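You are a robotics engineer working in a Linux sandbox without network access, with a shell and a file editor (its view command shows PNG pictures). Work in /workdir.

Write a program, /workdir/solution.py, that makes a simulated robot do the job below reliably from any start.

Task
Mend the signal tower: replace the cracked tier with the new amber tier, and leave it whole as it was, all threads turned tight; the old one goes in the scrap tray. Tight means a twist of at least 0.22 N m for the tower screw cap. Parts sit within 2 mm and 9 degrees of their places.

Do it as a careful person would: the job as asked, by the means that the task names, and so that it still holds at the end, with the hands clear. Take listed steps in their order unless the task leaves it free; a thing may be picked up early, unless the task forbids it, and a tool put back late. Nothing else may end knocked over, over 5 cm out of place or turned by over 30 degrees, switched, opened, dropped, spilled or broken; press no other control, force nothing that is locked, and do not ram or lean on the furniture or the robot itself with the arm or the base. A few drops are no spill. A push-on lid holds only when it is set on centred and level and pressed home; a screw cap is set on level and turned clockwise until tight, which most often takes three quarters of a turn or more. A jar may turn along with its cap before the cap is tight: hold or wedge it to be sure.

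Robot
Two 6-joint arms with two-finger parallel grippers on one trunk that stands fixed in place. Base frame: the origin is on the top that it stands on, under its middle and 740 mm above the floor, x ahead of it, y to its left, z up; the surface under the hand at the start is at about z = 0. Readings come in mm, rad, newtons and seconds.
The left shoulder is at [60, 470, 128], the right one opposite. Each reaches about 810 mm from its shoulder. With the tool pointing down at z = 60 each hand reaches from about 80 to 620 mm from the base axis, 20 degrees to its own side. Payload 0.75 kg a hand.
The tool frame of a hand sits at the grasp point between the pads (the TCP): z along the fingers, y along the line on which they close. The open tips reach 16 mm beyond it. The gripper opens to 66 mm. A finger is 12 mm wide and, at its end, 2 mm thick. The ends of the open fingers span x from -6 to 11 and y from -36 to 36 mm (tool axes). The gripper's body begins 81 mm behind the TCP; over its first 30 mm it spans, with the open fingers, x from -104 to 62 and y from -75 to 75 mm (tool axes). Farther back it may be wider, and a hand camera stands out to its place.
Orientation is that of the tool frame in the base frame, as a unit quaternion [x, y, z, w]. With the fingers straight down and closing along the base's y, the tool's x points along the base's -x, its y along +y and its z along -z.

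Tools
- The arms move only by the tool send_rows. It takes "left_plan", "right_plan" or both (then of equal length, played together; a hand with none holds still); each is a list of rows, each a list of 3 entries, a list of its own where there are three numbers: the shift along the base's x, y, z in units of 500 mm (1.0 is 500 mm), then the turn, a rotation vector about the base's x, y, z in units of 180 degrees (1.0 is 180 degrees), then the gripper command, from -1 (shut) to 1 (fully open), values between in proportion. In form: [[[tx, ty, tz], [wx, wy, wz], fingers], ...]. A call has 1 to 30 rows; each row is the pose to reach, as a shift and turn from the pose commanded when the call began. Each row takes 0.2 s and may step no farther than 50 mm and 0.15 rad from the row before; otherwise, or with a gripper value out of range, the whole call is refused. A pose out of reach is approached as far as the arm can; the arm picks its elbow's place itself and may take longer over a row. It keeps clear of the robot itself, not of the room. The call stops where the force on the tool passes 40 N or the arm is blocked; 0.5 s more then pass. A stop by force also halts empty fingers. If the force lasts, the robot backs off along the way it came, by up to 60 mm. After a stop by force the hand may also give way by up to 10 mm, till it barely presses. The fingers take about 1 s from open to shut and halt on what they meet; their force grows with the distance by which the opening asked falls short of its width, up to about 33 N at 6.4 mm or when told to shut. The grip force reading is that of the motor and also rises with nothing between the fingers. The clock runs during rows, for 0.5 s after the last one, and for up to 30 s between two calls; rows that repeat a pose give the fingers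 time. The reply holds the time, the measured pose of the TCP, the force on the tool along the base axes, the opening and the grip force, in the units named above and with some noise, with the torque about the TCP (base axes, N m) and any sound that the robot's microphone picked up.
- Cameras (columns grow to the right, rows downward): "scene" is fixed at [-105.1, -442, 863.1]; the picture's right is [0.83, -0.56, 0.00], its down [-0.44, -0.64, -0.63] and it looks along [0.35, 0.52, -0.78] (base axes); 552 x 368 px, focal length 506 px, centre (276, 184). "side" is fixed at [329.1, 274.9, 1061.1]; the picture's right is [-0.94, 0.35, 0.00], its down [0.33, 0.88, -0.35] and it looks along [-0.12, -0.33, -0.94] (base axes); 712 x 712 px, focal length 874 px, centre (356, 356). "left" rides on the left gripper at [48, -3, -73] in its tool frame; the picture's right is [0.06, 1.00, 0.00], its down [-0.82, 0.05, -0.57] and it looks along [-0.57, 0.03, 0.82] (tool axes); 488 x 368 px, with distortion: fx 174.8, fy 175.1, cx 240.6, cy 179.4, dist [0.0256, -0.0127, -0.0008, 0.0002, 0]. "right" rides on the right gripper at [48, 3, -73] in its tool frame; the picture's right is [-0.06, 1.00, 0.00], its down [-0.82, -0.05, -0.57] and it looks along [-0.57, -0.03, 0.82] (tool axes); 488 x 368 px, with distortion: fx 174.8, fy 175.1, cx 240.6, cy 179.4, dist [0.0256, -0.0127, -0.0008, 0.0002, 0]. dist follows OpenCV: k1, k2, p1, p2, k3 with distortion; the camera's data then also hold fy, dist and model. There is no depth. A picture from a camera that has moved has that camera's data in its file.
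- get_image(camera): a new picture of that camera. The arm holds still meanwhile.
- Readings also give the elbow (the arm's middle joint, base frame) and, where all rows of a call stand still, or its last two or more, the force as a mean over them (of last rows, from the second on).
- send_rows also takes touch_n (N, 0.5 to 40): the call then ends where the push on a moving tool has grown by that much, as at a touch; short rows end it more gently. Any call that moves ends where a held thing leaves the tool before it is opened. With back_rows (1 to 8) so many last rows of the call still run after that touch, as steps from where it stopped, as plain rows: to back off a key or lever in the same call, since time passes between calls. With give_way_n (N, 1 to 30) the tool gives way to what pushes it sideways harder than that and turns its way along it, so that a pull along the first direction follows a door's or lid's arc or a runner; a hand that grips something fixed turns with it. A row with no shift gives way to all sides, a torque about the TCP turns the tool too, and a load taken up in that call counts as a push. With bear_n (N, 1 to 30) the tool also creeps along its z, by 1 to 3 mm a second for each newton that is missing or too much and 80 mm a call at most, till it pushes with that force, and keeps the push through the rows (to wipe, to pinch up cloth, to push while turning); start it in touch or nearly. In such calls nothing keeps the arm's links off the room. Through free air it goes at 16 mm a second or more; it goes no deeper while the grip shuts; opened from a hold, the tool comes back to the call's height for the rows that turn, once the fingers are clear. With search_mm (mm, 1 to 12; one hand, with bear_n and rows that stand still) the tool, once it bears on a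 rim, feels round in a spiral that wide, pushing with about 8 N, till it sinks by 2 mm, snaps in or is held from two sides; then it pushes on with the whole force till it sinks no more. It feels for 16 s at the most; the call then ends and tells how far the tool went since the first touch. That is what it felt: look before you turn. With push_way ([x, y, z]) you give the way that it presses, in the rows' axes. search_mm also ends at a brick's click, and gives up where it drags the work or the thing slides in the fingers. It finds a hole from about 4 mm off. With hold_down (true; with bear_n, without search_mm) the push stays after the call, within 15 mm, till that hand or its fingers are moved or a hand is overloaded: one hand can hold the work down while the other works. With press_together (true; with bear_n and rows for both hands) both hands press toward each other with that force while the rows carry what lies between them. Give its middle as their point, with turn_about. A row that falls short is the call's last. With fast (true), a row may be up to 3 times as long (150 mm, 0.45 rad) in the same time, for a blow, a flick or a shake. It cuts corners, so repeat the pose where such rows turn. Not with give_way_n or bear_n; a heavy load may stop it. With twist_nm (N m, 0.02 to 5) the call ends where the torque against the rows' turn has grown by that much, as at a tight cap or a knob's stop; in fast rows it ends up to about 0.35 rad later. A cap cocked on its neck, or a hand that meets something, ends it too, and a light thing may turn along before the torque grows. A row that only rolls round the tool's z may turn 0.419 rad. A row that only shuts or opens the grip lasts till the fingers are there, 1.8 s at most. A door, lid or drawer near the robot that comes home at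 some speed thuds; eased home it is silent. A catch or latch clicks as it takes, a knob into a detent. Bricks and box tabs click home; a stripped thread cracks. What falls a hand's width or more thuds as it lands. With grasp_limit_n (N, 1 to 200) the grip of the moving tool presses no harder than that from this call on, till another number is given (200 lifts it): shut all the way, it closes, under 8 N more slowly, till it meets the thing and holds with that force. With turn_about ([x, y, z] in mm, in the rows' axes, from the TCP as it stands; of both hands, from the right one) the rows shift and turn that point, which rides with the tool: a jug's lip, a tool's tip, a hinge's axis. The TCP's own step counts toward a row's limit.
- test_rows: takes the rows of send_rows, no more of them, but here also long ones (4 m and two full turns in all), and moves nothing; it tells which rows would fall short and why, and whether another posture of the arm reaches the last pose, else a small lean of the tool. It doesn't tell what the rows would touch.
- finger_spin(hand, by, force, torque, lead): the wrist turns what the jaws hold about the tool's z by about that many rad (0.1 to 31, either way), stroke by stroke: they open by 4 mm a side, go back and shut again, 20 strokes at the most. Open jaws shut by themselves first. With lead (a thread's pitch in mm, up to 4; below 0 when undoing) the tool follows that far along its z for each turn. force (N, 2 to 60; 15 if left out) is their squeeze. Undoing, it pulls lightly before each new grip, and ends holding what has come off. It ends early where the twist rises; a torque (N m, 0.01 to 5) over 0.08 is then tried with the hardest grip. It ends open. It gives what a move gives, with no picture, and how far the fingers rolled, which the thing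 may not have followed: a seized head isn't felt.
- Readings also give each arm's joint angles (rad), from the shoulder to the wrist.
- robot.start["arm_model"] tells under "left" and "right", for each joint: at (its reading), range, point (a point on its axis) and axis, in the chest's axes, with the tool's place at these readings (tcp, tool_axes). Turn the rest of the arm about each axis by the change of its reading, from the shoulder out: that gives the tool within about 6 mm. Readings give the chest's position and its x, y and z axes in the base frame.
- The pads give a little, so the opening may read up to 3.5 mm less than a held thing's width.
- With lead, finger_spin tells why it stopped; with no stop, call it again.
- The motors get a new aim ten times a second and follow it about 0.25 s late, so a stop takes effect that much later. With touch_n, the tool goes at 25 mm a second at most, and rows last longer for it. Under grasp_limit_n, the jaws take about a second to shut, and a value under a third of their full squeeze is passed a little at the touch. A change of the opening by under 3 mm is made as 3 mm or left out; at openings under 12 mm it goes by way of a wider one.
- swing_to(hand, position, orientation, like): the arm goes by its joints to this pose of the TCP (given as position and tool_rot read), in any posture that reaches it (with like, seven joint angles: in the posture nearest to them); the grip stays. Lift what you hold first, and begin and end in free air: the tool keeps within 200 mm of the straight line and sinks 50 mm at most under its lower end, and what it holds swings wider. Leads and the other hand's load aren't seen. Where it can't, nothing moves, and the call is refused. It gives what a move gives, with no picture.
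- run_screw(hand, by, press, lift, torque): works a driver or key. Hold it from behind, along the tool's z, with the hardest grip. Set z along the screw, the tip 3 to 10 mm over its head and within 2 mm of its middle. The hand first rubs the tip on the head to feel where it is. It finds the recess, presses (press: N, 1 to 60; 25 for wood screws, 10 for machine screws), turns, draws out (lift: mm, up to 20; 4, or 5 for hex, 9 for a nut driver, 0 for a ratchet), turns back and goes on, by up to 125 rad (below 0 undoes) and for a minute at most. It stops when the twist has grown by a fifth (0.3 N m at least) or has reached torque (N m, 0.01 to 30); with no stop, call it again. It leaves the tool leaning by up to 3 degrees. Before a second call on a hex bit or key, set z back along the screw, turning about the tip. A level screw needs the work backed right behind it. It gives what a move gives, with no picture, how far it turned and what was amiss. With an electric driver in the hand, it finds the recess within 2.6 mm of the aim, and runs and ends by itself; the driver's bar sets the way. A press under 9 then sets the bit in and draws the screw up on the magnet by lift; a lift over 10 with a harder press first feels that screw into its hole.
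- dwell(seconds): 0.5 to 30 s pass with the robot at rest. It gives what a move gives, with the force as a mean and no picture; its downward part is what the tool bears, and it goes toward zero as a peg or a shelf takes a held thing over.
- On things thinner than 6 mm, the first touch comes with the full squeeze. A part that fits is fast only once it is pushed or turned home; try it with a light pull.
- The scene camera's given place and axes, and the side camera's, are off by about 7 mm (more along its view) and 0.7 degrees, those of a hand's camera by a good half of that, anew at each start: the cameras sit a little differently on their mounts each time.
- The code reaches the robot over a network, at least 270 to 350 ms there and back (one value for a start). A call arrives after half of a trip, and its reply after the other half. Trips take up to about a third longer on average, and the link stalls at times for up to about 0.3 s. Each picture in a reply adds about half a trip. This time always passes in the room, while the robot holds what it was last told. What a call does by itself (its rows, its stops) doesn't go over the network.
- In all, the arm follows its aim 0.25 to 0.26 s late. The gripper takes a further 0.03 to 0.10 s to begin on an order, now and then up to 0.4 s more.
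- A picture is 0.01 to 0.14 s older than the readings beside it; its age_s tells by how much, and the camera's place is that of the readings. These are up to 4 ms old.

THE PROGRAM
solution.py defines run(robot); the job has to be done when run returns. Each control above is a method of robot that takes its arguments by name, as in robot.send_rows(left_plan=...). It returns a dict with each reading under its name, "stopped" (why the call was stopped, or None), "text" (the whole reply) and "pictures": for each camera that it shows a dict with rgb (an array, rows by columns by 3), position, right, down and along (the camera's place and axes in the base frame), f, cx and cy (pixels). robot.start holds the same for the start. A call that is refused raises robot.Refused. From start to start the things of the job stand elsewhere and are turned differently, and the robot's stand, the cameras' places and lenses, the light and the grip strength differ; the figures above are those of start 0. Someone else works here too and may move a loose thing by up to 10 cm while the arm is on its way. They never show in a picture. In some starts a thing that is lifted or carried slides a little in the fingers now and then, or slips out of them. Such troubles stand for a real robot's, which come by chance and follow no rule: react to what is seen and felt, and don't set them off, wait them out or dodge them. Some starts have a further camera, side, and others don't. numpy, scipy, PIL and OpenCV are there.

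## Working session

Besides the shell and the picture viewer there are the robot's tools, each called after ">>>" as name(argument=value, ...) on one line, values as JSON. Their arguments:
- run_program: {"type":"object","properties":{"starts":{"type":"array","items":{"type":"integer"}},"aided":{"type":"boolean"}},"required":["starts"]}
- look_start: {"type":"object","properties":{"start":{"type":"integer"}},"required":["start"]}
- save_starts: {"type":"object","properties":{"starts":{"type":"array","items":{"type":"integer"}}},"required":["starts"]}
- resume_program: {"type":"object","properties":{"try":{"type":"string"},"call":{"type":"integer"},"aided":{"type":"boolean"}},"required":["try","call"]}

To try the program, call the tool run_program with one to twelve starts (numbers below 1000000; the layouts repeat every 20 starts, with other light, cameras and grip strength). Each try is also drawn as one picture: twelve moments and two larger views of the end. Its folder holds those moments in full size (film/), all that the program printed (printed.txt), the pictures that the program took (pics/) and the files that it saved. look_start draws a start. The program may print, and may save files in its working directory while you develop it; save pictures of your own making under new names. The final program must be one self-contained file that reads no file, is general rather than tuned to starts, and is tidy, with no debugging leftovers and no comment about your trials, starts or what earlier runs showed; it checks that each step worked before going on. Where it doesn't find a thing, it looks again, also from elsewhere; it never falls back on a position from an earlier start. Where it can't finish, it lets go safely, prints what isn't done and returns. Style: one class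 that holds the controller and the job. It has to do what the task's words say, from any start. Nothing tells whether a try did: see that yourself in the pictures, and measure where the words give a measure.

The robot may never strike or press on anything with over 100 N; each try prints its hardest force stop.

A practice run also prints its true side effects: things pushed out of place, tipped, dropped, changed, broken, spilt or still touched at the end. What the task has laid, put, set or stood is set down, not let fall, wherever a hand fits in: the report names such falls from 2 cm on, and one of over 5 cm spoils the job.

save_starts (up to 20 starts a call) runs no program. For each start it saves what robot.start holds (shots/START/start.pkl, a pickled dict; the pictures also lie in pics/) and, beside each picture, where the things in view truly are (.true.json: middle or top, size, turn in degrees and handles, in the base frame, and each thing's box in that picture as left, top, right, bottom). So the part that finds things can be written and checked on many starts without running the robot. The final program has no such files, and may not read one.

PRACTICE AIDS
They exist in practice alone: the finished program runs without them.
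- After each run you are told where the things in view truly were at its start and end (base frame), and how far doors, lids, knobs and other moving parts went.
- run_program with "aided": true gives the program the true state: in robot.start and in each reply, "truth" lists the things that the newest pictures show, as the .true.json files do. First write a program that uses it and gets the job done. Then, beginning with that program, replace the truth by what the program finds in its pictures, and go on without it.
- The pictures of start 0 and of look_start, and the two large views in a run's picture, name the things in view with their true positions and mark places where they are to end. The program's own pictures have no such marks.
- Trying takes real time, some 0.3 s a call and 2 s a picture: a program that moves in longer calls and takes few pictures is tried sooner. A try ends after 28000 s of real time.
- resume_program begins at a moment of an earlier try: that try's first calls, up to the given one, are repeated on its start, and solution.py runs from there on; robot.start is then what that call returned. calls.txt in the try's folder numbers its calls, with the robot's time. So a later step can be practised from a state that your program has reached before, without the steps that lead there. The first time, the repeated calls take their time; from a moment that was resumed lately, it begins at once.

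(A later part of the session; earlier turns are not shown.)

View /workdir/dev/a.png

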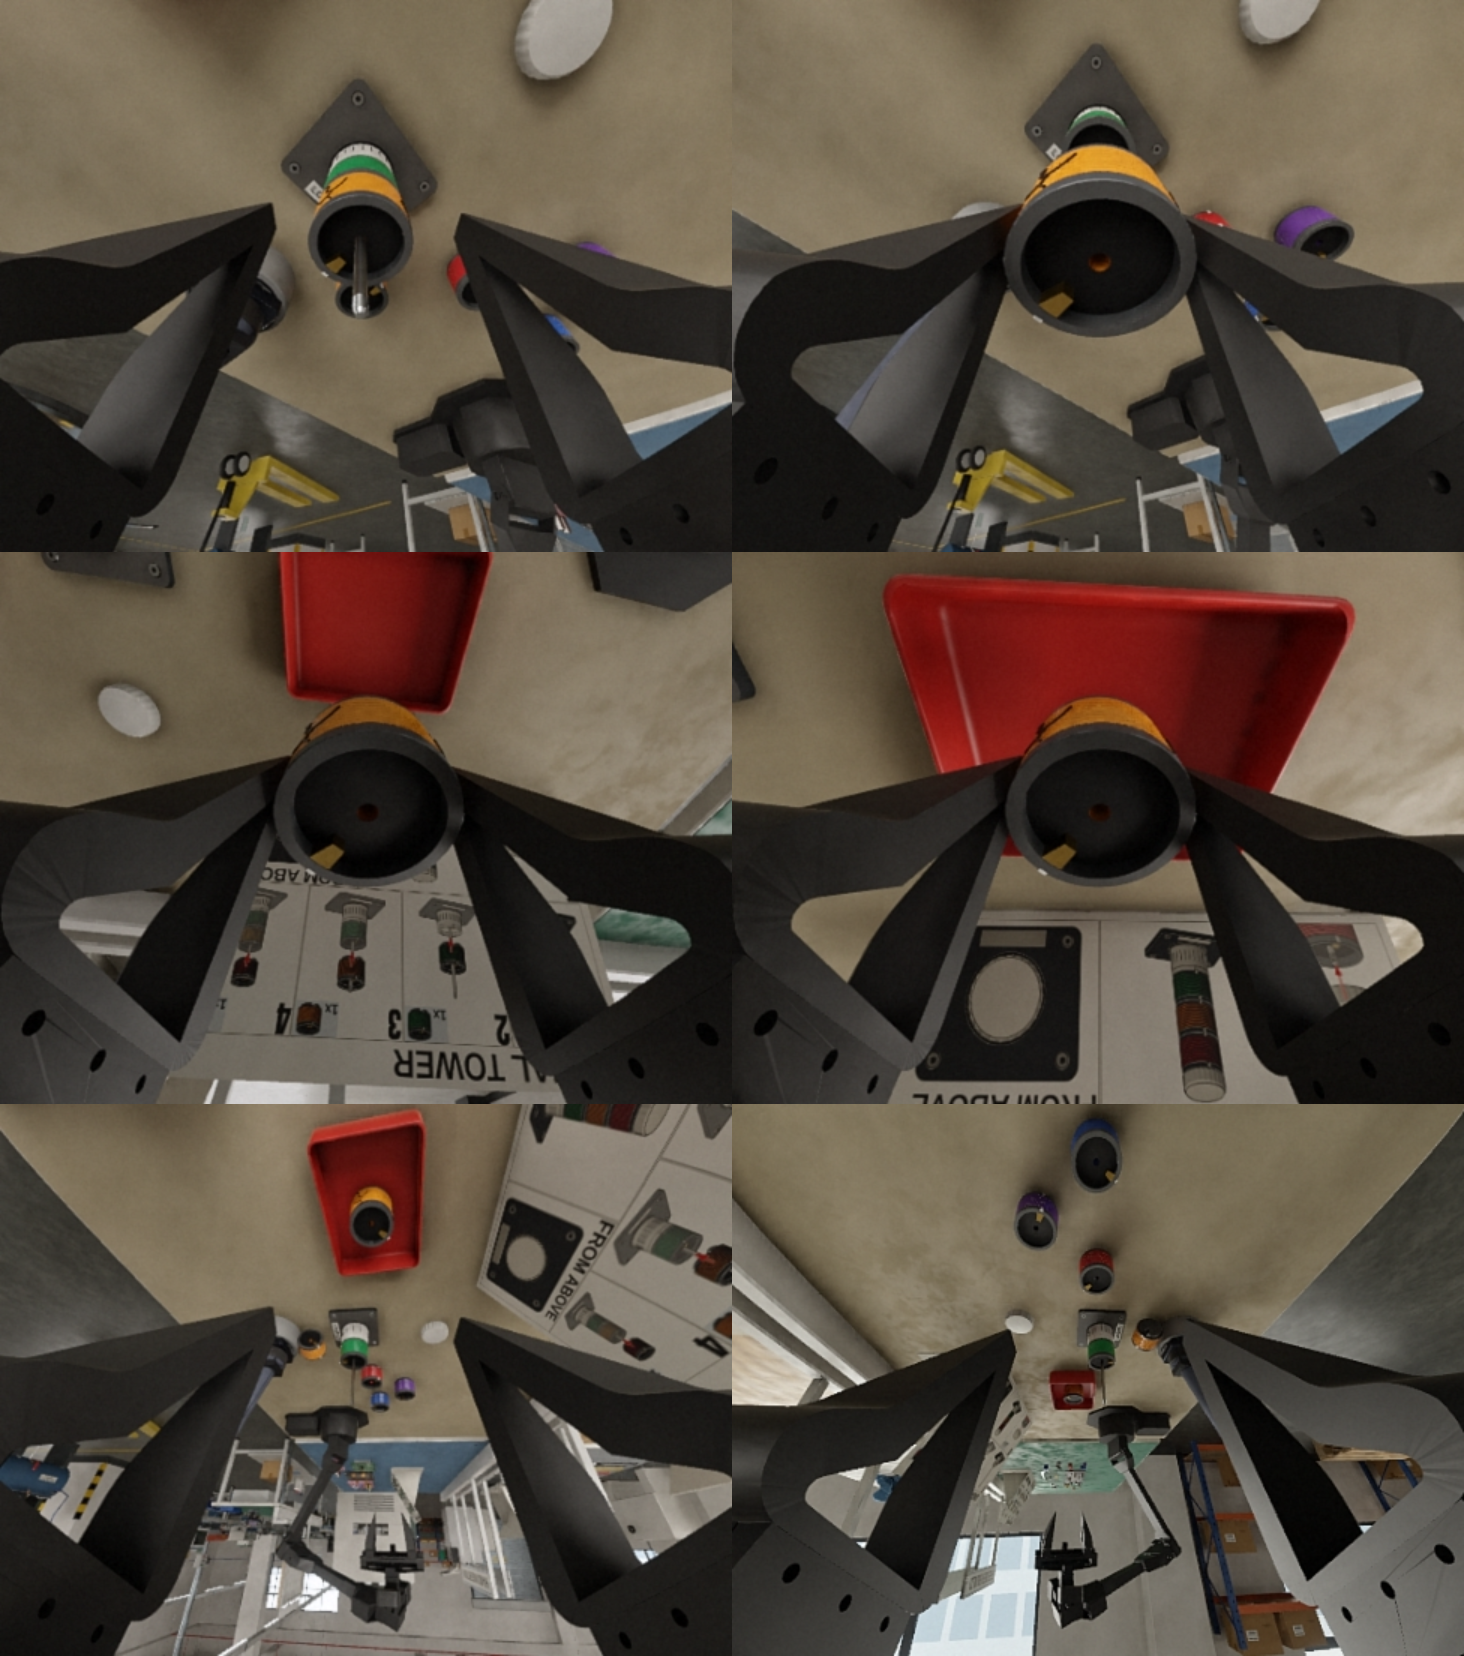

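View /workdir/dev/b.png

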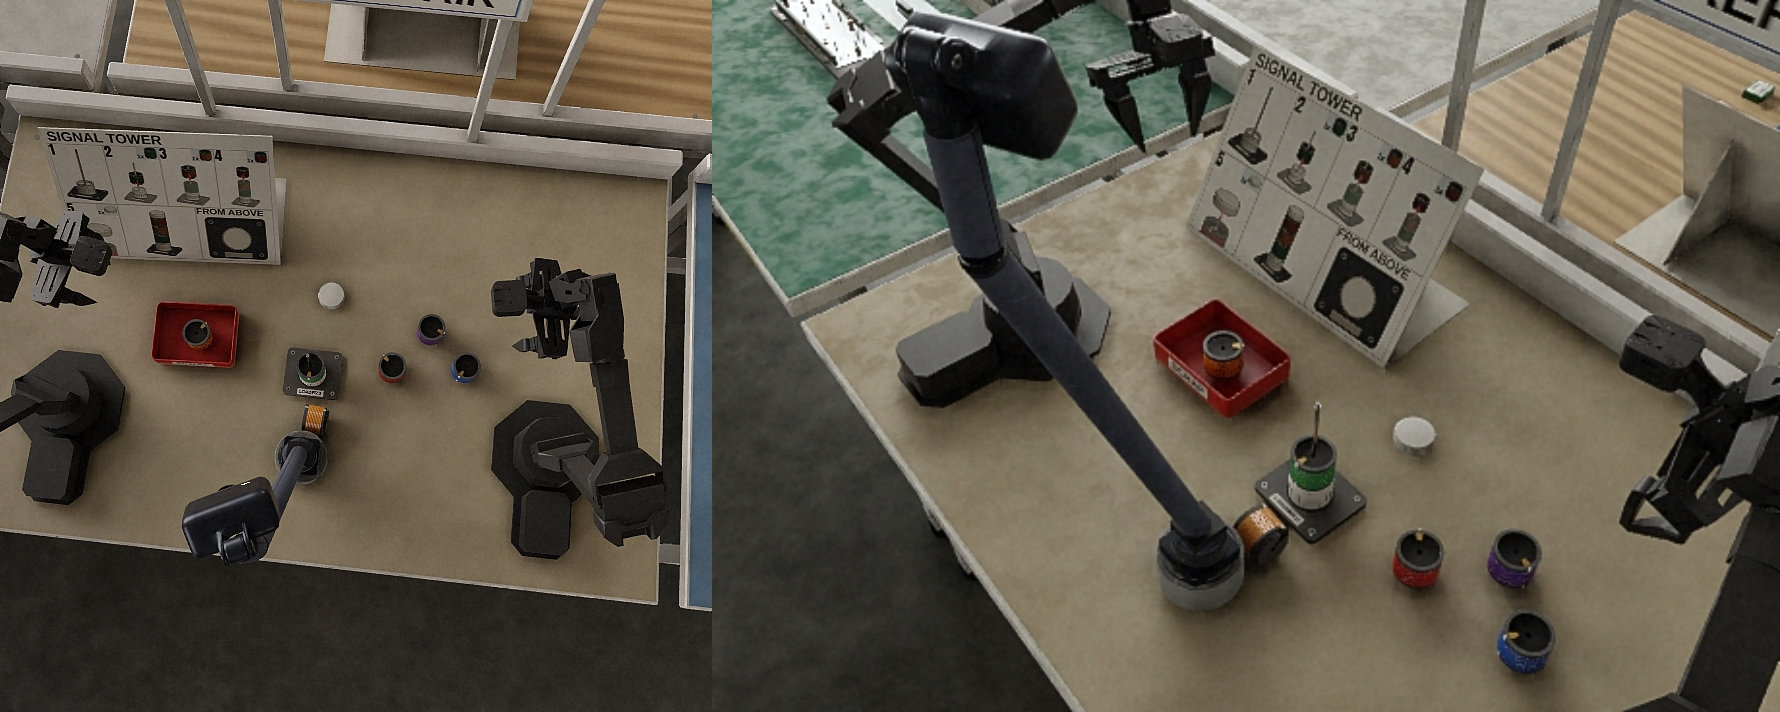

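```bash
cd /workdir && ls runs | sed 's/_start.*//' | sort | uniq -c | tr '\n' ';'; echo; for d in runs/02[2-9]_* runs/03*; do s=$(cat $d/printed.txt $d/out.txt 2>/dev/null | grep -a -E "Trying again|Stopped" | sed 's/^[^TS]*//' | cut -c1-90 | sort | uniq -c | tr -s ' ' | tr '\n' '|'); [ -n "$s" ] && echo "$d $s"; done | cut -c1-330
```

```text
      1 002;      3 003;      1 004;      1 005;      1 006;      1 007;      1 008;      2 009;      1 010;      1 011;      1 012;      2 013;      1 014;      1 015;      1 016;      1 017;      2 018;     10 019;     10 020;      1 021;      1 022;      6 023;     12 024;      2 025;      4 026;      4 027;     12 028;     12 029;      4 030;     12 031;     12 032;
runs/023_start2  1 Stopped: the right arm fell short of its aim. Not done: put the red tier back; screw the c| 1 Trying again: the red part is not where it was.| 1 Trying again: the red part slipped out of the fingers.| 6 Trying again: the right arm fell short of its aim.|
runs/023_start3  1 Trying again: the red part is not where it was.|
runs/023_start4  1 Trying again: the scrap tray is not where it was.|
runs/023_start5  1 Trying again: the red part did not find the rod.|
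runs/023_start9  1 Trying again: the left arm fell short of its aim.| 2 Trying again: the red part is not where it was.|
runs/024_start26  1 Stopped: no arm can bring the cap part where it belongs. Not done: screw the cap on tight.| 8 Trying again: no arm can bring the cap part where it belongs.| 1 Trying again: the cap part slipped out of the fingers.| 1 Trying again: the red part is not where it was.| 1 Trying again: the red part slipped out of 
runs/024_start27  1 Stopped: no arm can bring the cap part where it belongs. Not done: screw the cap on tight.| 5 Trying again: no arm can bring the cap part where it belongs.| 2 Trying again: the cap part did not find the rod.| 2 Trying again: the cap part slipped out of the fingers.|
runs/024_start28  1 Trying again: the amber part slipped out of the fingers.|
runs/024_start30  1 Trying again: the cap does not get tight.| 1 Trying again: the scrap tray is not where it was.|
runs/024_start31  1 Trying again: the scrap tray is not where it was.|
runs/024_start32  1 Trying again: the scrap tray is not where it was.|
runs/024_start33  1 Trying again: the scrap tray is not where it was.|
runs/024_start35  2 Trying again: the red part does not sit home.| 1 Trying again: the scrap tray is not where it was.|
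runs/024_start36  1 Trying again: the red part slipped out of the fingers.|
runs/024_start37  1 Trying again: the cracked part slipped out of the fingers.| 1 Trying again: the red part does not sit home.|
runs/024_start38  2 Trying again: the scrap tray is not where it was.|
runs/026_start9  1 Trying again: the fingers did not close on the cap part.|
runs/028_start39  1 Trying again: the cap part slipped out of the fingers.|
runs/028_start40  1 Trying again: the cap part is not where it was.|
runs/028_start41  2 Trying again: the amber part does not sit home.| 1 Trying again: the cracked part is not where it was.| 1 Trying again: the cracked part slipped out of the fingers.| 1 Trying again: the left arm fell short of its aim.|
runs/028_start43  1 Trying again: the amber part slipped out of the fingers.|
runs/028_start50  2 Trying again: the cap part slipped out of the fingers.|
runs/029_start41  1 Trying again: the amber part is not where it was.| 1 Trying again: the red part slipped out of the fingers.|
runs/029_start48  1 Trying again: the amber part is not where it was.|
runs/029_start51  1 Trying again: the cap part slipped out of the fingers.|
runs/029_start53  1 Trying again: the cap part is not where it was.|
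runs/029_start60  1 Stopped: the right arm was stopped: stopped in row 4 (right hand): the force on the tool p| 3 Trying again: the right arm was stopped: stopped in row 2 (right hand): the force on the t| 7 Trying again: the right arm was stopped: stopped in row 4 (right hand): the force on the t| 4 Trying again: the right arm 
runs/030_start41  1 Trying again: dropped on purpose.|
runs/030_start54  1 Trying again: dropped on purpose.|
runs/030_start60  1 Trying again: dropped on purpose.| 1 Trying again: the left arm fell short of its aim.|
runs/030_start63  1 Trying again: dropped on purpose.|
runs/031_start62  1 Trying again: the amber part is not where it was.|
runs/031_start70  1 Trying again: the amber part is not where it was.| 1 Trying again: the cracked part slipped out of the fingers.|
runs/031_start89  1 Trying again: the left arm fell short of its aim.|
runs/032_start10004  1 Trying again: the cracked part is not where it was.|
runs/032_start13379  1 Trying again: the right arm fell short of its aim.|
runs/032_start2417  1 Trying again: the cap part slipped out of the fingers.| 1 Trying again: the fingers did not close on the cap part.|
runs/032_start3368  1 Stopped: no arm can take the amber part where it has come to rest. Not done: fit the new a| 13 Trying again: no arm can take the amber part where it has come to rest.| 1 Trying again: the amber part slipped out of the fingers.|
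runs/032_start8936  1 Trying again: the amber part is not where it was.|
```

```bash
cd /workdir && cat dev/src/c_motion.py && cat dev/src/b_kin.py
```

```text
    # ------------------------------------------------------------------ motion

    def send(self, arm, poses, **options):
        """Play poses, given as the motors read them. Tells why the robot stopped, if it did."""
        self.views = []
        for first in range(0, len(poses), 30):
            batch = poses[first:first + 30]
            steps = [gap(pose, arm.command) for pose in batch]
            rows = [[(step[:3] / 500).tolist(), (step[3:] / np.pi).tolist(), arm.fingers] for step in steps]
            self.state = self.robot.send_rows(**{f"{arm.name}_plan": rows}, **options)
            arm.command, reply = batch[-1], self.state["text"]
            stopped = self.state["stopped"] or ("a pose is out of reach" if "out of reach" in reply else None)
            if stopped or "search_mm" in options:
                lag = (arm.lag_rising + arm.lag_falling) / 2
                arm.command = self.read_pose(arm)
                self.anchor(arm, self.forward(arm, self.joints(arm) - lag))
                return stopped
        return None

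    def anchor(self, arm, pose):
        """Go by the joints to a pose, which makes the commanded pose known again."""
        like = np.zeros(7)
        like[JOINTS] = self.joints(arm)
        self.state = self.robot.swing_to(
            hand=arm.name, position=pose[:3, 3].tolist(), like=like.tolist(),
            orientation=Rotation.from_matrix(pose[:3, :3]).as_quat().tolist())
        arm.command = pose

    def lag(self, arm):
        return self.joints(arm) - self.joints(arm, arm.command)

    def line(self, arm, start, goal, stride):
        """Poses along a straight line, rolling the way that the wrist's range allows."""
        shift = goal[:3, 3] - start[:3, 3]
        tilt = swing(start[:3, 2], goal[:3, 2])
        roll = bearing(((turn(tilt) @ start[:3, :3]).T @ goal[:3, :3])[:, 0])
        yaws = [self.heading(arm, pose) + bearing(self.wrist(arm, pose)) for pose in (start, goal)]
        roll += 2 * np.pi * np.round((yaws[0] - yaws[1] - roll) / (2 * np.pi))
        count = int(max(np.linalg.norm(shift) / stride, np.hypot(np.linalg.norm(tilt), roll) / 0.1)) + 1
        return [self.within_reach(arm, moved(start @ upright((0, 0, 0), roll * t), shift * t, tilt * t))
                for t in np.arange(1, count + 1) / count]

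    def commands(self, arm, poses):
        """Commands for true poses, each joint ahead by the lag that friction gives it; and its last run."""
        joints, run, commands = self.joints(arm), np.zeros(6), []
        lag = np.clip(self.lag(arm), arm.lag_rising - 0.7 * DEG, arm.lag_falling + 0.7 * DEG)
        for pose in poses:
            step = self.inverse(arm, pose, joints + arm.offsets) - arm.offsets - joints
            run = np.where(step * run > 0, run + step, step)
            lag = np.where(step > 0, np.maximum(lag - 8 * step, np.minimum(arm.lag_rising, lag)),
                           np.minimum(lag - 8 * step, np.maximum(arm.lag_falling, lag)))
            joints = joints + step
            commands.append(self.forward(arm, joints - lag))
        return commands, run

    def play(self, arm, commands, rests=1):
        """Play commands and rest at the last. A stop, or the loss of the held part, is an error."""
        stopped = self.send(arm, self.spaced(arm, commands) + commands[-1:] * rests)
        if arm.held and (self.reading(arm, "grip_width") < 44 or "left the tool" in (stopped or "")):
            self.fallen, arm.held = arm.held, None
            self.poses[self.fallen] = upright(self.tool(arm)[:3, 3] * [1, 1, 0], 0)
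            raise RuntimeError(f"the {self.fallen} part slipped out of the fingers")
        if stopped:
            raise RuntimeError(f"the {arm.name} arm was stopped: {stopped}")

    @staticmethod
    def spaced(arm, commands):
        """The commands, with rows put in where a step would be too long for the robot."""
        rows = []
        for before, after in zip([arm.command] + commands, commands):
            step = gap(after, before)
            count = int(max(np.linalg.norm(step[:3]) / 45, np.linalg.norm(step[3:]) / 0.14)) + 1
            rows += [moved(before, step[:3] * i / count, step[3:] * i / count) for i in range(1, count + 1)]
        return rows

    def move(self, arm, goal, stride=25, free=True):
        """Go straight to a pose. A move through free air also teaches the joints' lag."""
        for tries_left in (2, 1, 0):
            poses = self.line(arm, self.tool(arm), goal, stride)
            commands, run = self.commands(arm, poses)
            stretched = self.stretch(arm, poses[-1]) > EASY_STRETCH + 0.001
            self.play(arm, commands, 5 if stretched else 1)
            if np.linalg.norm(gap(poses[-1], self.tool(arm))[:3]) < 12:
                break
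            if not tries_left or self.push(arm) > 15:
                raise RuntimeError(f"the {arm.name} arm fell short of its aim")
        if free and not stretched:
            lag, limit = self.lag(arm), 0.3 * DEG
            arm.lag_rising += (run > 0.02) * np.clip(0.5 * (lag - arm.lag_rising), -limit, limit)
            arm.lag_falling += (run < -0.02) * np.clip(0.5 * (lag - arm.lag_falling), -limit, limit)

    @staticmethod
    def travel_height(arm):
        """The tool's height for passing over the tower; more where a part has slid down in the fingers."""
        hang = np.linalg.norm(arm.grip[:3, 3]) if arm.held else 0
        return max(TRAVEL_HEIGHT, ROD_TOP + 27 + hang)

    def aloft(self, arm, pose):
        """The pose at the height for travelling, leaned so that the arm need not stretch."""
        return self.within_reach(arm, at_height(pose, max(pose[2, 3], self.travel_height(arm))), EASY_STRETCH)

    def rise(self, arm):
        """Go up to the height for travelling, with an eye on the held part; straight while it is on the rod."""
        for _ in range(4):
            part = self.tool(arm) @ arm.grip if arm.held else None
            if arm.held and np.linalg.norm(part[:2, 3] - self.tower[:2, 3]) < 15 and part[2, 3] < ROD_TOP:
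                self.move(arm, self.holding(arm, at_height(part, ROD_TOP + 6)), 8, free=False)
            elif self.tool(arm)[2, 3] < self.travel_height(arm) - 8:
                self.move(arm, self.aloft(arm, self.tool(arm)))
            else:
                return
            if arm.held:
                self.look(arm.name)

    def travel(self, arm, goal):
        """Go up, across above everything, and down to a pose."""
        for other in self.arms.values():
            if other is not arm and not other.parked:
                self.park(other)
        arm.parked = False
        self.rise(arm)
        above = self.aloft(arm, goal)
        self.move(arm, above)
        if not np.allclose(above, goal):
            self.move(arm, goal)

    def park(self, arm):
        """Stand aside, looking at the tower."""
        place = np.array([230, arm.side * 340, 330])
        aim = np.array([230, 0, 0]) if self.tower is None else self.tower[:3, 3]
        pose = pointing_down(place, bearing(aim - place), 22 * DEG)
        if arm.command is not None:
            self.rise(arm)
            self.move(arm, pose)
        self.anchor(arm, self.forward(arm, self.inverse(arm, pose, self.joints(arm)) - arm.offsets))
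        arm.parked = True

    def push(self, arm):
        return self.reading(arm, "contact_force")[2]

    def feel(self, arm, goal, force=6):
        """Go up or down to a pose in short steps, till something resists. Tells how far is left."""
        here = self.tool(arm)
        way = np.sign(goal[2, 3] - here[2, 3])
        poses = self.line(arm, here, goal, 2)
        drag = np.clip(arm.drag, 1, 9) if way < 0 else 6
        for pose, command in zip(poses, self.commands(arm, poses)[0]):
            self.play(arm, [command], 5 if self.stretch(arm, pose) > EASY_STRETCH else 2)
            behind, resistance = way * (pose[2, 3] - self.tool(arm)[2, 3]), -way * self.push(arm) - drag
            if behind > 6 or (behind > 0.5 and resistance > force) or resistance > 2 * force:
                break
        return way * (goal[2, 3] - self.tool(arm)[2, 3])

    def settle(self, arm, goal, tolerance=(0.5, 0.5, 1.2, 0.009, 0.009, 0.015)):
        """Home in on a pose by the few joints whose smallest sure steps help most."""
        goal, tolerance = self.within_reach(arm, goal), np.array(tolerance)
        least = np.radians([0.15, 0.3, 0.25, 0.25, 0.25, 0.3])
        scatter = np.radians([0.05, 0.1, 0.08, 0.08, 0.08, 0.15])
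        stretched = self.stretch(arm, goal) > EASY_STRETCH
        rising, falling = (lag.copy() if stretched else lag for lag in (arm.lag_rising, arm.lag_falling))
        miss = gap(goal, self.tool(arm))
        if np.linalg.norm(miss[:3]) > 5 or np.linalg.norm(miss[3:]) > 0.04:
            self.move(arm, goal)
        for _ in range(8):
            joints, error = self.joints(arm), gap(goal, self.tool(arm)) / tolerance
            jacobian = self.jacobian(arm, joints + arm.offsets) / tolerance[:, None]
            best, step = error @ error, None
            if best < 2:
                return
            for used in np.array(list(itertools.product([True, False], repeat=6))[:-1]):
                wanted = np.zeros(6)
                wanted[used] = np.linalg.lstsq(jacobian[:, used], error, rcond=None)[0]
                option = np.sign(wanted) * np.maximum(np.abs(wanted), least)
                cost = np.sum((error - jacobian @ option) ** 2) + np.sum((jacobian * scatter)[:, used] ** 2)
                if cost < best:
                    best, step = cost, option
            if step is None:
                return
            lag = np.select([step > 0, step < 0], [rising, falling], (rising + falling) / 2)
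            self.play(arm, [self.forward(arm, joints + step - lag)], 5 if stretched else 1)
            made, nudge = self.joints(arm) - joints, least if stretched else least / 2
            change = np.where(np.abs(made) < least / 4, -np.sign(step) * nudge, 0.3 * (made - step))
            rising += (step > 0) * np.clip(change, -least, least)
            falling += (step < 0) * np.clip(change, -least, least)

    def grip(self, arm, fingers):
        arm.fingers = fingers
        self.send(arm, [arm.command] * 2)

    # ------------------------------------------------------------------ kinematics

    def make_arm(self, name):
        """An arm's geometry, with room for what is learned about it and for what it holds."""
        model = self.state["arm_model"][name]
        chest = np.array(self.state["chest position"], float)
        points = np.array(model["point"])[JOINTS] + chest
        axes = unit(np.array(model["axis"])[JOINTS])
        twists = np.zeros((6, 4, 4))
        twists[:, :3, :3] = np.cross(np.eye(3), axes[:, None])
        twists[:, :3, 3] = np.cross(points, axes)
        rotation = Rotation.from_matrix(np.array(model["tool_axes"]).T).as_matrix()
        home = frame(model["tcp"] + chest, rotation)
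        shoulder, elbow, wrist = points[[1, 2, 4]]
        return SimpleNamespace(
            name=name, side=np.sign(shoulder[1]), at=np.array(model["at"])[JOINTS], home=home,
            points=points, axes=axes, twists=twists, shoulder=shoulder,
            upper_arm=np.linalg.norm(elbow - shoulder), forearm=np.linalg.norm(wrist - elbow),
            hand_length=np.linalg.norm(home[:3, 3] - wrist),
            errors=np.zeros(12), offsets=np.zeros(6), sightings=[],
            given_mount=None, rough_mount=None, mount=None, mount_quality=0,
            backdrops={"start": np.float32(self.state["pictures"][name]["rgb"])},
            lag_rising=np.radians([-0.1, 0.1, 0.05, -0.1, -0.15, -0.3]),
            lag_falling=np.radians([0.12, 2.15, 0.7, 0.15, 0.25, 0.3]),
            command=None, parked=False, fingers=1.0, held=None, grip=None, rest=None, drag=0.0)

    @staticmethod
    def chain(arm, joints):
        """The motions of the base and of each link, away from the model's posture."""
        angles = (joints - arm.at)[:, None, None]
        steps = np.eye(4) + np.sin(angles) * arm.twists + (1 - np.cos(angles)) * arm.twists @ arm.twists
        return np.array(list(itertools.accumulate(steps, np.matmul)))

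    def forward(self, arm, joints):
        return self.chain(arm, joints)[-1] @ arm.home

    def jacobian(self, arm, joints):
        links = self.chain(arm, joints)
        axes = np.einsum("jab,jb->ja", links[:, :3, :3], arm.axes)
        points = np.einsum("jab,jb->ja", links[:, :3, :3], arm.points) + links[:, :3, 3]
        return np.c_[np.cross(axes, (links[-1] @ arm.home)[:3, 3] - points), axes].T

    def inverse(self, arm, pose, joints):
        """The joint angles near the given ones that put the tool at pose."""
        scale = np.array([1, 1, 1, 200, 200, 200])
        for _ in range(40):
            jacobian = self.jacobian(arm, joints) * scale[:, None]
            error = gap(pose, self.forward(arm, joints)) * scale
            step = np.linalg.solve(jacobian.T @ jacobian + 25 * np.eye(6), jacobian.T @ error)
            joints = joints + step / max(1, np.abs(step).max() / 0.3)
            if np.abs(step).max() < 1e-5:
                break
        return joints

    def reading(self, arm, what):
        return np.array(self.state[f"{arm.name}_{what}"], float)

    def read_pose(self, arm):
        return frame(self.reading(arm, "position"), Rotation.from_quat(self.reading(arm, "tool_rot")).as_matrix())

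    def joints(self, arm, pose=None):
        """The joint readings that go with a pose as the motors read it."""
        pose = self.read_pose(arm) if pose is None else pose
        return self.inverse(arm, pose, self.reading(arm, "joint angles")[JOINTS])

    def tool(self, arm):
        """Where the tool truly is."""
        return self.forward(arm, self.joints(arm) + arm.offsets)

    @staticmethod
    def wrist(arm, poses):
        """The wrist's place, seen from the shoulder."""
        return poses[..., :3, 3] - arm.hand_length * poses[..., :3, 2] - arm.shoulder

    def stretch(self, arm, poses):
        return np.linalg.norm(self.wrist(arm, poses), axis=-1) / (arm.upper_arm + arm.forearm)

    def forearm_way(self, arm, poses):
        """The direction from the elbow to the wrist."""
        wrist = self.wrist(arm, poses)
        way, distance = unit(wrist), np.linalg.norm(wrist, axis=-1, keepdims=True)
        cosine = np.clip((distance ** 2 + arm.forearm ** 2 - arm.upper_arm ** 2) / (2 * distance * arm.forearm), -1, 1)
        return cosine * way - np.sqrt(1 - cosine ** 2) * unit(UP - way * way[..., 2:])

    def bend(self, arm, poses):
        """The angle between the forearm and the fingers."""
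        return np.arccos(np.clip(np.sum(self.forearm_way(arm, poses) * poses[..., :3, 2], -1), -1, 1))

    def heading(self, arm, poses):
        """How far the hand is rolled from the middle of its range, anticlockwise from above."""
        x, y, _ = np.moveaxis(np.einsum("...a,...ab->...b", self.forearm_way(arm, poses), poses[..., :3, :3]), -1, 0)
        return np.arctan2(-y, -x)

    def within_reach(self, arm, pose, limit=MAX_STRETCH):
        """The pose, leaned about the TCP as far as the arm needs to reach it."""
        axis = unit(np.cross(pose[:3, 3] - arm.shoulder, UP))
        for _ in range(320):
            if self.stretch(arm, pose) <= limit and self.bend(arm, pose) <= MAX_BEND:
                return pose
            pose = moved(pose, 0, axis * 0.25 * DEG)
        raise RuntimeError(f"a place is beyond the reach of the {arm.name} arm")
```

```bash
cd /workdir/dev && cat c4.py; cat build.sh; cat harness.py; cat scen1.py; cat src/e_find.py
```

```text
from off import *
import time
ims=[]; noside=len(sys.argv)>1
for st in range(100,120):
    t0=time.time()
    o,T=collected(st); m=S.TowerMender(types.SimpleNamespace(start=o['start']))
    c=np.array(T['red tier']['centre'])*[1,1,0]
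    pics=[p for p in o['pics'] if not(noside and p[0]=='side')]; n=len(pics)-4
    def look(p): m.state=p[1]; return m.look(p[0],p[2])
    V=[look(p) for p in pics[:n]]; V.sort(key=lambda v:v.camera in S.HANDS)
    m.tower=m.find_tower(V); e0=np.degrees(S.wrap(S.bearing(m.tower[:3,0])-np.pi))
    ok=[m.sight_tower(v,70) for v in V if v.camera in S.HANDS]
    ok+=[m.sight_tower(look(p),25) for p in pics[n:]]
    V=[look(p) for p in pics[:n]]; ok+=[m.sight_tower(v,30) for v in V]
    m.bare=np.any([m.bare_table(v) for v in V],0); m.views=V; m.tray=m.find_tray(V); off=m.tower[:3,3]-c
    txt=f"{st} y{e0:.0f} {'' if all(ok) else ok} tray {(m.tray[:3,3]-T['scrap tray']['centre']-off)[:2].round()} {np.degrees(S.bearing(m.tray[:3,0])):.0f} rod {[int(m.shows_on_rod(k)) for k in ('cap','red','cracked')]} {m.locate('amber')} "
    m.poses['amber']=S.upright(m.poses['amber'][:3,3],np.radians(T['amber tier']['yaw']-90))
    def show(name,target):
        global txt
        try: p=m.plan(name,target)
        except RuntimeError as e: txt+=f' | {name} FAIL'; return
        t=m.poses[name]@p.grasp; g=p.goal@p.grasp
        txt+=f" | {name[:3]} {p.arm.name[0]} h{np.degrees(m.heading(p.arm,t)):.0f}>{np.degrees(m.heading(p.arm,g)):.0f} l{np.degrees(np.arccos(-t[2,2])):.0f}"+(f" {p.goal[:2,3].astype(int).tolist()}" if p.target=='table' else '')
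        if name in m.stack: m.stack.remove(name)
        else: m.bare|=m.distances(m.poses[name][:3,3])<45
        m.poses[name]=p.goal
        if p.target=='table': m.bare&=m.distances(p.goal[:3,3])>38
        if p.target!=target: show(name,target)
        elif target=='tower': m.stack.append(name)
    for name,target in (('cap','table'),('red','table'),('cracked','tray'),('amber','tower'),('red','tower'),('cap','tower')):
        if name in m.stack: m.poses[name]=m.seat_pose(name)
        if name=='amber':
            r=m.map_room(name); im=np.dstack([(r.low>0)*200,(r.free>0)*200,(r.tall[0]>0)*(r.low>0)*200+(r.tall<=0).sum(0)*9]).astype(np.uint8)[::-1,::-1]; ims.append(im)
        show(name,target)
    print(txt,'%.0fs'%(time.time()-t0))
sheet(ims,5)
cd /workdir
cat dev/src/[a-g]_*.py > solution.py
if [ "$1" != final ]; then echo "NOSIDE = ${1:-0}" >> solution.py; cat dev/harness.py >> solution.py; fi
python3 -m py_compile solution.py && wc -l solution.py


# ---- development harness
import pickle, time as _time, traceback, functools
np.set_printoptions(precision=1, suppress=True, linewidth=220)
def wrap(angle): return (angle + np.pi) % (2 * np.pi) - np.pi
_OUT = open('out.txt', 'w'); _D = {'depth': 0, 'n': 0, 'truth': {}, 'fit': 0}; _REC = []
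def L(*a): print('  ' * _D['depth'] + ' '.join(str(x) for x in a), file=_OUT, flush=True)
class _Proxy:
    def __init__(s, robot):
        s.r = robot; s.Refused = robot.Refused; s.start = dict(robot.start); s.start['pictures'] = dict(s.start['pictures'])
        if NOSIDE: s.start['pictures'].pop('side', None)
        for t in robot.start.get('truth') or []: _D['truth'][t['name']] = t
    def __getattr__(s, k):
        f = getattr(s.r, k)
        def call(**kw):
            _D['n'] += 1
            r = f(**kw)
            for t in r.get('truth') or []: _D['truth'][t['name']] = t
            _D['t'] = r.get('time', _D.get('t'))
            _REC.append((k, kw, {a: b for a, b in r.items()}))
            opts = {a: b for a, b in kw.items() if a in ('twist_nm', 'search_mm', 'touch_n', 'bear_n')}
            if r.get('stopped') or opts: L('#', _D['n'], k, opts, f"t{_D['t']}", 'STOP' if r.get('stopped') else '', r.get('stopped'), '|', ' '.join(l for l in r['text'].split('\n') if not l.startswith(('left_', 'right_', 'chest', 'time')))[:300])
            else:
                extra = [l for l in r['text'].split('\n') if 'sound' in l.lower() or 'heard' in l.lower()]
                if extra: L('#', _D['n'], 'SOUND', extra)
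            return r
        return call
_N = {'cap': 'tower screw cap', 'red': 'red tier', 'cracked': 'cracked tier', 'amber': 'amber tier', 'green': 'green tier'}
def _tr(name):
    t = _D['truth'].get(_N[name])
    return '' if t is None else f"TRUE {t['centre'][:2]} z{t['foot_top_z'][0]} key{(t['yaw'] - 90 + 180) % 360 - 180:.0f} tilt{t['tilt']}"
def _p(P): return f"{P[:3, 3]} yaw{np.degrees(bearing(P[:3, 2 if abs(P[2, 2]) < .5 else 0])):.1f} tilt{np.degrees(np.arccos(np.clip(P[2, 2], -1, 1))):.1f}"
def _st(m, arm):
    T = m.tool(arm)
    return f"{arm.name[0]} {T[:3, 3]} h{np.degrees(m.heading(arm, T)):.0f} l{np.degrees(np.arccos(min(1, -T[2, 2]))):.1f} s{m.stretch(arm, T):.3f} F{m.reading(arm, 'contact_force')} Tz{m.reading(arm, 'wrist_torque')[2]:.2f} w{m.reading(arm, 'grip_width'):.1f}"
def _wrap(name, after=None, nest=True):
    f = getattr(TowerMender, name)
    def g(m, *a, **kw):
        words = ' '.join(x if isinstance(x, str) else x.name for x in a if isinstance(x, str) or hasattr(x, 'shoulder'))
        if nest: L(f"> {name} {words} #{_D['n']} t{_D.get('t') or 0:.0f}"); _D['depth'] += 1
        try: r = f(m, *a, **kw)
        except Exception as e:
            if nest: L('EXC', repr(e))
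            raise
        finally: _D['depth'] -= nest
        if after: L(' ' if nest else '', name, after(m, r, *a, **kw))
        return r
    setattr(TowerMender, name, g)
def _draw(m, v, pose, outline, txt):
    e = outline(carry(np.linalg.inv(pose), v.pose[:3, 3])); u = m.project(v, carry(pose, e[:, :3])); size = 300
    c = (u.min(0) + u.max(0)) / 2; h = max(np.ptp(u, axis=0)) / 2 + 8; k = size / (2 * h)
    A = np.array([[k, 0, -k * (c[0] - h)], [0, k, -k * (c[1] - h)]])
    im = cv2.warpAffine(np.clip(255 * (v.image[..., ::-1] / 255) ** .75, 0, 255).astype(np.uint8), A, (size, size), flags=cv2.INTER_CUBIC)
    for p, o in zip(u, m.sample(v.open, u)): cv2.circle(im, tuple(((A @ np.r_[p, 1]) * 8).astype(int).tolist()), 8, (255, 255, 0) if o > .99 else (255, 0, 255), -1, cv2.LINE_AA, 3)
    cv2.putText(im, txt, (3, size - 6), 0, .45, (0, 255, 255), 1, cv2.LINE_AA)
    cv2.imwrite(f"fit{_D['fit']:03d}.jpg", im); _D['fit'] += 1
def _reg(m, r, view, outline, guess, *a, **kw):
    _draw(m, view, r.pose, outline, f"{_D['fit']} #{_D['n']} {view.camera} q{r.quality:.2f}")
    d = gap(r.pose, guess)
    return f"f{_D['fit'] - 1} {view.camera} {getattr(outline, '__name__', '')[:5]} q{r.quality:.2f} d{d[:3]} {np.degrees(d[3:])}"
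def _miss(m, r, arm, goal, *a, **kw):
    d = gap(goal, m.tool(arm)); return f"#{_D['n']} {_st(m, arm)} miss{d[:3]}{np.degrees(d[3:])}" + (f" left {r:.1f} drag {arm.drag:.1f}" if r is not None else '')
for _n in ('set_up', 'survey', 'bring', 'take', 'stand', 'put_on_table', 'put_in_tray', 'put_on_tower', 'thread_on_rod', 'unscrew', 'screw_on', 'seat_tier', 'free_hands'): _wrap(_n)
_wrap('inspect', lambda m, r, arm, name, *a: f"{_p(m.poses[name])} {_tr(name)} tower {m.tower[:2, 3]}")
_wrap('register', _reg, False)
for _n in ('move', 'settle', 'feel'): _wrap(_n, _miss, False)
_wrap('turn_cap', lambda m, r, arm, angle, *a, **kw: f"#{_D['n']} {np.degrees(angle):.0f} made {360 * r[0]:.0f} {_st(m, arm)} twist {m.twist(arm):.2f} T{(100 * m.reading(arm, 'wrist_torque') @ m.read_pose(arm)[:3, :3])}", False)
_wrap('grip', lambda m, r, arm, f: f"#{_D['n']} {f} {_st(m, arm)}", False)
_wrap('locate', lambda m, r, name: f"{name} {r} {_p(m.poses[name])} {_tr(name)}", False)
_wrap('search_table', lambda m, r, name: f"{name} {r[0]} {r[1]:.2f}", False)
_wrap('find_tray', lambda m, r, v: 'None' if r is None else _p(r), False)
_wrap('looks_right', lambda m, r, *a: r, False)
_wrap('anchor', lambda m, r, arm, pose: f"#{_D['n']} t{_D['t']} {_st(m, arm)} lag {np.degrees(m.lag(arm))}", False)
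_wrap('key_yaw', lambda m, r, *a: 'None' if r is None else f"{np.degrees(wrap(r)):.1f}", False)
_wrap('check_held', lambda m, r, arm, view: f"{view.grip_seen} grip {arm.grip[:3, 3]} -> {_p(m.tool(arm) @ arm.grip)} {_tr(arm.held)}", False)
_wrap('plan', lambda m, r, name, t: f"{name} {r.arm.name} -> {r.target} {_p(r.goal)} from {_p(m.poses[name] @ r.grasp)}", False)
def run(robot):
    t0 = _time.process_time()
    try: TowerMender(_Proxy(robot)).mend()
    except Exception: traceback.print_exc(file=_OUT); print(traceback.format_exc()[-600:])
    print(f"calls {_D['n']} t {_D.get('t')} cpu {_time.process_time() - t0:.0f}")
    pickle.dump((robot.start, _REC), open('log.pkl', 'wb'))


def _tumble(m, name):
    """practice only: turn a part over by a quarter"""
    def plan(name, target):
        room = m.map_room(name); source = m.poses[name]; spots, drawbacks = m.spots(room)
        place, yaw, tip = rest_of(name, source)
        rests = [resting(name, np.zeros(3), 0, t) for t in range(3)]
        grasps = m.slanted_grasps(name, tip)
        ef = lambda frames, t: m.efforts(room, name, frames @ rests[t] @ grasps[:, None, None])
        starts = np.array([[upright(place, yaw + t) for t in ([0] if tip == 1 else YAWS)]])
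        takes = ef(starts, tip)[:, :, 0]
        onward = m.efforts(room, name, spots @ rests[tip + 1] @ m.slanted_grasps(name, tip + 1)[[4, 5], None, None]).min((0, 1)) if tip == 0 else 0
        costs = ef(spots, tip + 1) + drawbacks + onward + takes.min(-1)[..., None, None]
        if not np.isfinite(costs.min()): raise RuntimeError('no tumble')
        side, grasp, spot, turned = m.cheapest(costs)
        spin = np.linalg.inv(starts[0, np.argmin(takes[side, grasp])] @ rests[tip]) @ source
        rest = rests[tip + 1] @ spin
        L('tumble', HANDS[side], grasp, costs.min())
        return SimpleNamespace(arm=m.arms[HANDS[side]], grasp=np.linalg.inv(spin) @ grasps[grasp], goal=spots[spot, turned] @ rest, target='table', rest=rest)
    m.plan = plan
    try: m.locate(name); m.carry_once(name, 'table')
    except RuntimeError as e: L('TUMBLE FAILED', e); m.free_hands()
    finally: del m.plan
def _right(m, name):
    m.poses[name] = upright(rest_of(name, m.poses[name])[0] + [20, -15, 0], 0); m.false_leads = []; m.failed_grasps = []
    L('=========== RIGHTING', name)
    for _ in range(7):
        try:
            m.locate(name); m.carry_once(name, 'table')
            if rest_of(name, m.poses[name])[2] == 0: return
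        except RuntimeError as e: L('FAILED', e); m.failed_grasps.append(m.attempt); m.free_hands()
def run(robot):
    m = TowerMender(_Proxy(robot))
    try:
        m.set_up(); odd = int(m.tower[0, 3] // 10) % 2
        m.locate('amber')
        for _ in range(2): _tumble(m, 'amber')
        _right(m, 'amber')
        m.bring('cap', 'table')
        for _ in range(2): _tumble(m, 'cap')
        _right(m, 'cap')
        m.bring('cap', 'tower'); m.free_hands()
    except Exception: traceback.print_exc(file=_OUT); print(traceback.format_exc()[-600:])
    print(f"calls {_D['n']} t {_D.get('t')}")
    pickle.dump((robot.start, _REC), open('log.pkl', 'wb'))
    # ------------------------------------------------------------------ finding things by colour

    @staticmethod
    def tints(view):
        """For each pixel its redness, yellowness and lightness, as logarithms relative to the table."""
        logs = np.log((view.image + 8) / (TABLE_COLOUR + 8))
        return logs[..., 0] - logs[..., 1], logs[..., 1] - logs[..., 2], logs.mean(-1)

    def colour_map(self, view, colour):
        """How surely each pixel has this colour, from 0 to 1."""
        if colour not in view.maps:
            red, yellow, light = self.tints(view)
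            view.maps.update(
                red=ramp(red, 0.25, 0.6) * ramp(red - 2 * yellow, 0.2, 0.5),
                amber=ramp(yellow, 0.2, 0.5) * ramp(red, 0, 0.12),
                green=ramp(-red, 0.2, 0.5) * ramp(yellow, -0.05, 0.1),
                white=ramp(light - 1.5 * (red + yellow), 0.25, 0.5) * ramp(-red - yellow, 0.06, 0.15),
                dark=ramp(-light, 0.45, 0.9) * ramp(-np.abs(red) - np.abs(yellow), -0.6, -0.4))
        return view.maps[colour]

    def match(self, view, pattern, places, yaws=None):
        """How well a pattern fits at each place, turned by yaws or else toward the camera.

        A pattern lists groups of points with the colour that they have, or lack.
        """
        yaws = bearing(view.pose[:3, 3] - places) if yaws is None else yaws
        along, across = circle(1, 0, yaws)[..., None, :], circle(1, 0, yaws + np.pi / 2)[..., None, :]
        score = 1.0
        for points, colour, present in pattern:
            world = places[..., None, :] + points[:, :1] * along + points[:, 1:2] * across + points[:, 2:] * UP
            share = self.sample(self.colour_map(view, colour) * view.open, self.project(view, world)).mean(-1)
            score = score * (share if present else 1 - share)
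        return score

    @staticmethod
    def band(foot):
        """Points on the half of a tier's coloured band that faces along x."""
        return np.vstack([circle(RADIUS, foot + z, np.linspace(-0.8, 0.8, 4)) for z in (18, 32)])

    def part_patterns(self, name):
        """What a loose part looks like from afar, each with a weight: standing, upside down and lying."""
        colour, ring = COLOUR[name], np.arange(6) * 60 * DEG
        if name == "cap":
            alone = [(circle(38, 0, np.linspace(-1.8, 1.8, 7)), colour, False),
                     (circle(36, 18, np.linspace(1.6, 2 * np.pi - 1.6, 6)), colour, False)]
            return [(1, [(circle(17, 15, ring), colour, True)] + alone),
                    (0.7, [(circle(6, 30, ring), colour, True), (circle(52, 26, ring), colour, False)])]
        side = [(self.band(0), colour, True), (circle(38, 25, [-1.9, -1.3, 1.3, 1.9]), colour, False)]
        return [(1, side + [(circle(13, 46, ring), "dark", True)]),
                (0.7, side + [(circle(13, 46, ring), colour, False), (circle(45, 0, [-0.5, 0, 0.5]), colour, False)]),
                (0.7, [(circle(6, 48, ring), colour, True), (circle(50, 26, YAWS[::2]), colour, False),
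                       (circle(62, 26, YAWS[::2]), colour, False)])]

    def agreed_scores(self, scores):
        """The mean of the two best views, each allowed to be a cell off."""
        kernel = np.ones((3, 3), np.uint8)
        eased = [0.3 * score + 0.7 * cv2.dilate(score, kernel) for score in np.float32(scores)]
        return np.sort(eased, axis=0)[-2:].mean(0)

    @staticmethod
    def peak(scores):
        """The place on the table where the scores are highest, and the score there."""
        scores = cv2.GaussianBlur(np.float32(scores), (0, 0), 0.8)
        return GRID[np.unravel_index(np.argmax(scores), scores.shape)].astype(float), float(scores.max())

    @staticmethod
    def distances(place):
        return np.linalg.norm(GRID[..., :2] - place[:2], axis=-1)

    def find_tower(self, views):
        """The tower's pose, roughly: its place by the stack's colours, its yaw by the plate's edges."""
        pattern = [(self.band(self.seat(name)), COLOUR[name], True) for name in self.stack[:-1]]
        found = [self.peak(self.match(view, pattern, GRID)) for view in views]
        place = max(found, key=lambda item: item[1])[0]
        sure = [(view, spot) for view, (spot, score) in zip(views, found)
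                if score > 0.15 and np.linalg.norm(spot - place) < 90]
        if not sure:
            return None
        yaws, votes = np.arange(60) * 6 * DEG, np.zeros(60)
        shifts = np.mgrid[-10:11:2.5, -10:11:2.5, -8:9:4].reshape(3, -1).T
        for (view, spot), index in itertools.product(sure, range(60)):
            pose = upright(spot, yaws[index])
            edges = self.tower_outline(carry(np.linalg.inv(pose), view.pose[:3, 3]))
            votes[index] += self.edge_scores(view, pose, edges, shifts).max()
        return upright(sure[0][1], yaws[np.argmax(votes)])

    def find_tray(self, views):
        """The tray's pose: the rectangle of its size that is reddest inside and least so around."""
        offsets = np.stack(np.meshgrid(*[np.arange(-34, 35) * CELL] * 2, indexing="ij"), -1)
        best = (None, 0.7)
        for view in views:
            layers = np.dstack([self.colour_map(view, "red") * view.open, view.open])
            layers = self.sample(layers, self.project(view, GRID + TRAY[2] / 2 * UP))
            for yaw in np.arange(0, 180, 6) * DEG:
                beyond = np.max(np.abs(offsets @ turn(yaw * UP)[:2, :2]) - TRAY[:2], axis=-1)
                sums = [cv2.filter2D(layers, -1, zone / zone.sum(), borderType=cv2.BORDER_CONSTANT)
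                        for zone in (ramp(-beyond, -6, 6), ramp(beyond, 6, 18) * (beyond < 34))]
                inside, around = (both[..., 0] / np.maximum(both[..., 1], 0.6) for both in sums)
                place, score = self.peak(inside - around)
                if score > best[1]:
                    best = (upright(place, yaw), score)
        return best[0]

    def beyond_tray(self, places):
        """How far places lie outside the tray's walls."""
        return np.max(np.abs(carry(np.linalg.inv(self.tray), places)[..., :2]) - TRAY[:2], axis=-1)

    def bare_table(self, view):
        """The cells of the map that this view shows as bare: wide, smooth and of the table's colour."""
        red, yellow, light = (cv2.GaussianBlur(tint, (0, 0), 1.2) for tint in self.tints(view))
        slope = np.hypot(*np.gradient(light)) + np.hypot(*np.gradient(red + yellow))
        plain = (slope < 0.035) & (np.abs(red) < 0.12) & (np.abs(yellow) < 0.2) & (light > -0.9) & (view.open > 0)
        plain = cv2.morphologyEx(np.uint8(plain), cv2.MORPH_OPEN, np.ones((3, 3), np.uint8))
        labels = cv2.connectedComponents(plain, connectivity=4)[1]
        sizes = np.bincount(labels.ravel())
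        warmth = np.bincount(labels.ravel(), (red + yellow).ravel()) / np.maximum(sizes, 1)
        table = (sizes > 400) & (warmth > np.where(sizes > 6000, -0.08, -0.03))
        bare = np.float32(table[labels] & (plain > 0) & (red + yellow > -0.13))
        return self.sample(bare, self.project(view, GRID)) > 0.5

    # ------------------------------------------------------------------ calibration

    def sight_tower(self, view, doubt):
        """Fit the tower in a view where it may be doubt mm off, and correct that camera by it."""
        middle = self.tower[:3, 3] + 60 * UP
        sight = unit(middle - view.pose[:3, 3])
        sideways = unit(np.cross(sight, UP))
        shifts = np.mgrid[-1:1:49j, -1:1:49j].reshape(2, -1).T @ [sideways, np.cross(sideways, sight)] * doubt
        fit = self.register(view, self.tower_outline, self.tower, [40, 40, 40, 0.07, 0.07, 0.07], shifts,
                            (5, 3, 2, 2) if doubt > 10 else (3, 2, 2))
        if fit.quality < 0.5:
            return False
        if view.camera in HANDS:
            arm = self.arms[view.camera]
            depth = 0.012 * (self.tower[:3, 3] + self.stack_top() * UP - view.pose[:3, 3])
            fit.covariance[:3, :3] += np.outer(depth, depth)
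            fit.pose, fit.joints, fit.eye = np.linalg.inv(view.pose) @ fit.pose, view.joints, view.pose
            elsewhere = [old for old in arm.sightings if np.abs(old.joints - view.joints).max() > 8 * DEG]
            arm.sightings = elsewhere + [fit]
            self.calibrate()
            view.pose = self.forward(arm, view.joints + arm.offsets) @ arm.mount
        else:
            view.pose = moved(view.pose, 0, swing(fit.pose[:3, 3] + 60 * fit.pose[:3, 2] - view.pose[:3, 3], sight))
            self.fixed_cameras[view.camera] = view.pose
        return True

    def calibrate(self):
        """Fit the joints' offsets, the cameras' mounts and the tower's place to all sightings.

        Each arm's newest sighting counts most, so that the model is best where the arm now is.
        """
        arms = list(self.arms.values())
        spread = np.r_[[1.5 * DEG] * 6, [0.8] * 3, [0.4 * DEG] * 3]
        weights = {}
        for arm in arms:
            for fit in arm.sightings:
                lever = np.eye(6)
                lever[:3, 3:] = np.cross(np.eye(3), fit.eye[:3, 3] - self.tower[:3, 3])
                slack = np.repeat((0.2, 0.1 * DEG) if fit is arm.sightings[-1] else (1.5, 0.3 * DEG), 3)
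                weights[id(fit)] = np.linalg.inv(np.linalg.cholesky(fit.covariance + lever * slack ** 2 @ lever.T))

        def misses(values):
            self.tower = upright((*values[:2], 0), values[2])
            terms = []
            for arm, errors in zip(arms, values[3:].reshape(2, 12)):
                arm.errors, arm.offsets = errors.copy(), errors[:6].copy()
                if arm.sightings:
                    arm.mount = moved(arm.rough_mount, errors[6:9], errors[9:])
                terms.append(errors / spread)
                for fit in arm.sightings:
                    seen = self.forward(arm, fit.joints + arm.offsets) @ arm.mount @ fit.pose
                    terms.append(weights[id(fit)] @ gap(self.tower, seen))
            return np.concatenate(terms)

        values = np.r_[self.tower[:2, 3], bearing(self.tower[:3, 0]), arms[0].errors, arms[1].errors]
        misses(least_squares(misses, values, x_scale=np.r_[1, 1, DEG, spread, spread], max_nfev=5).x)
```

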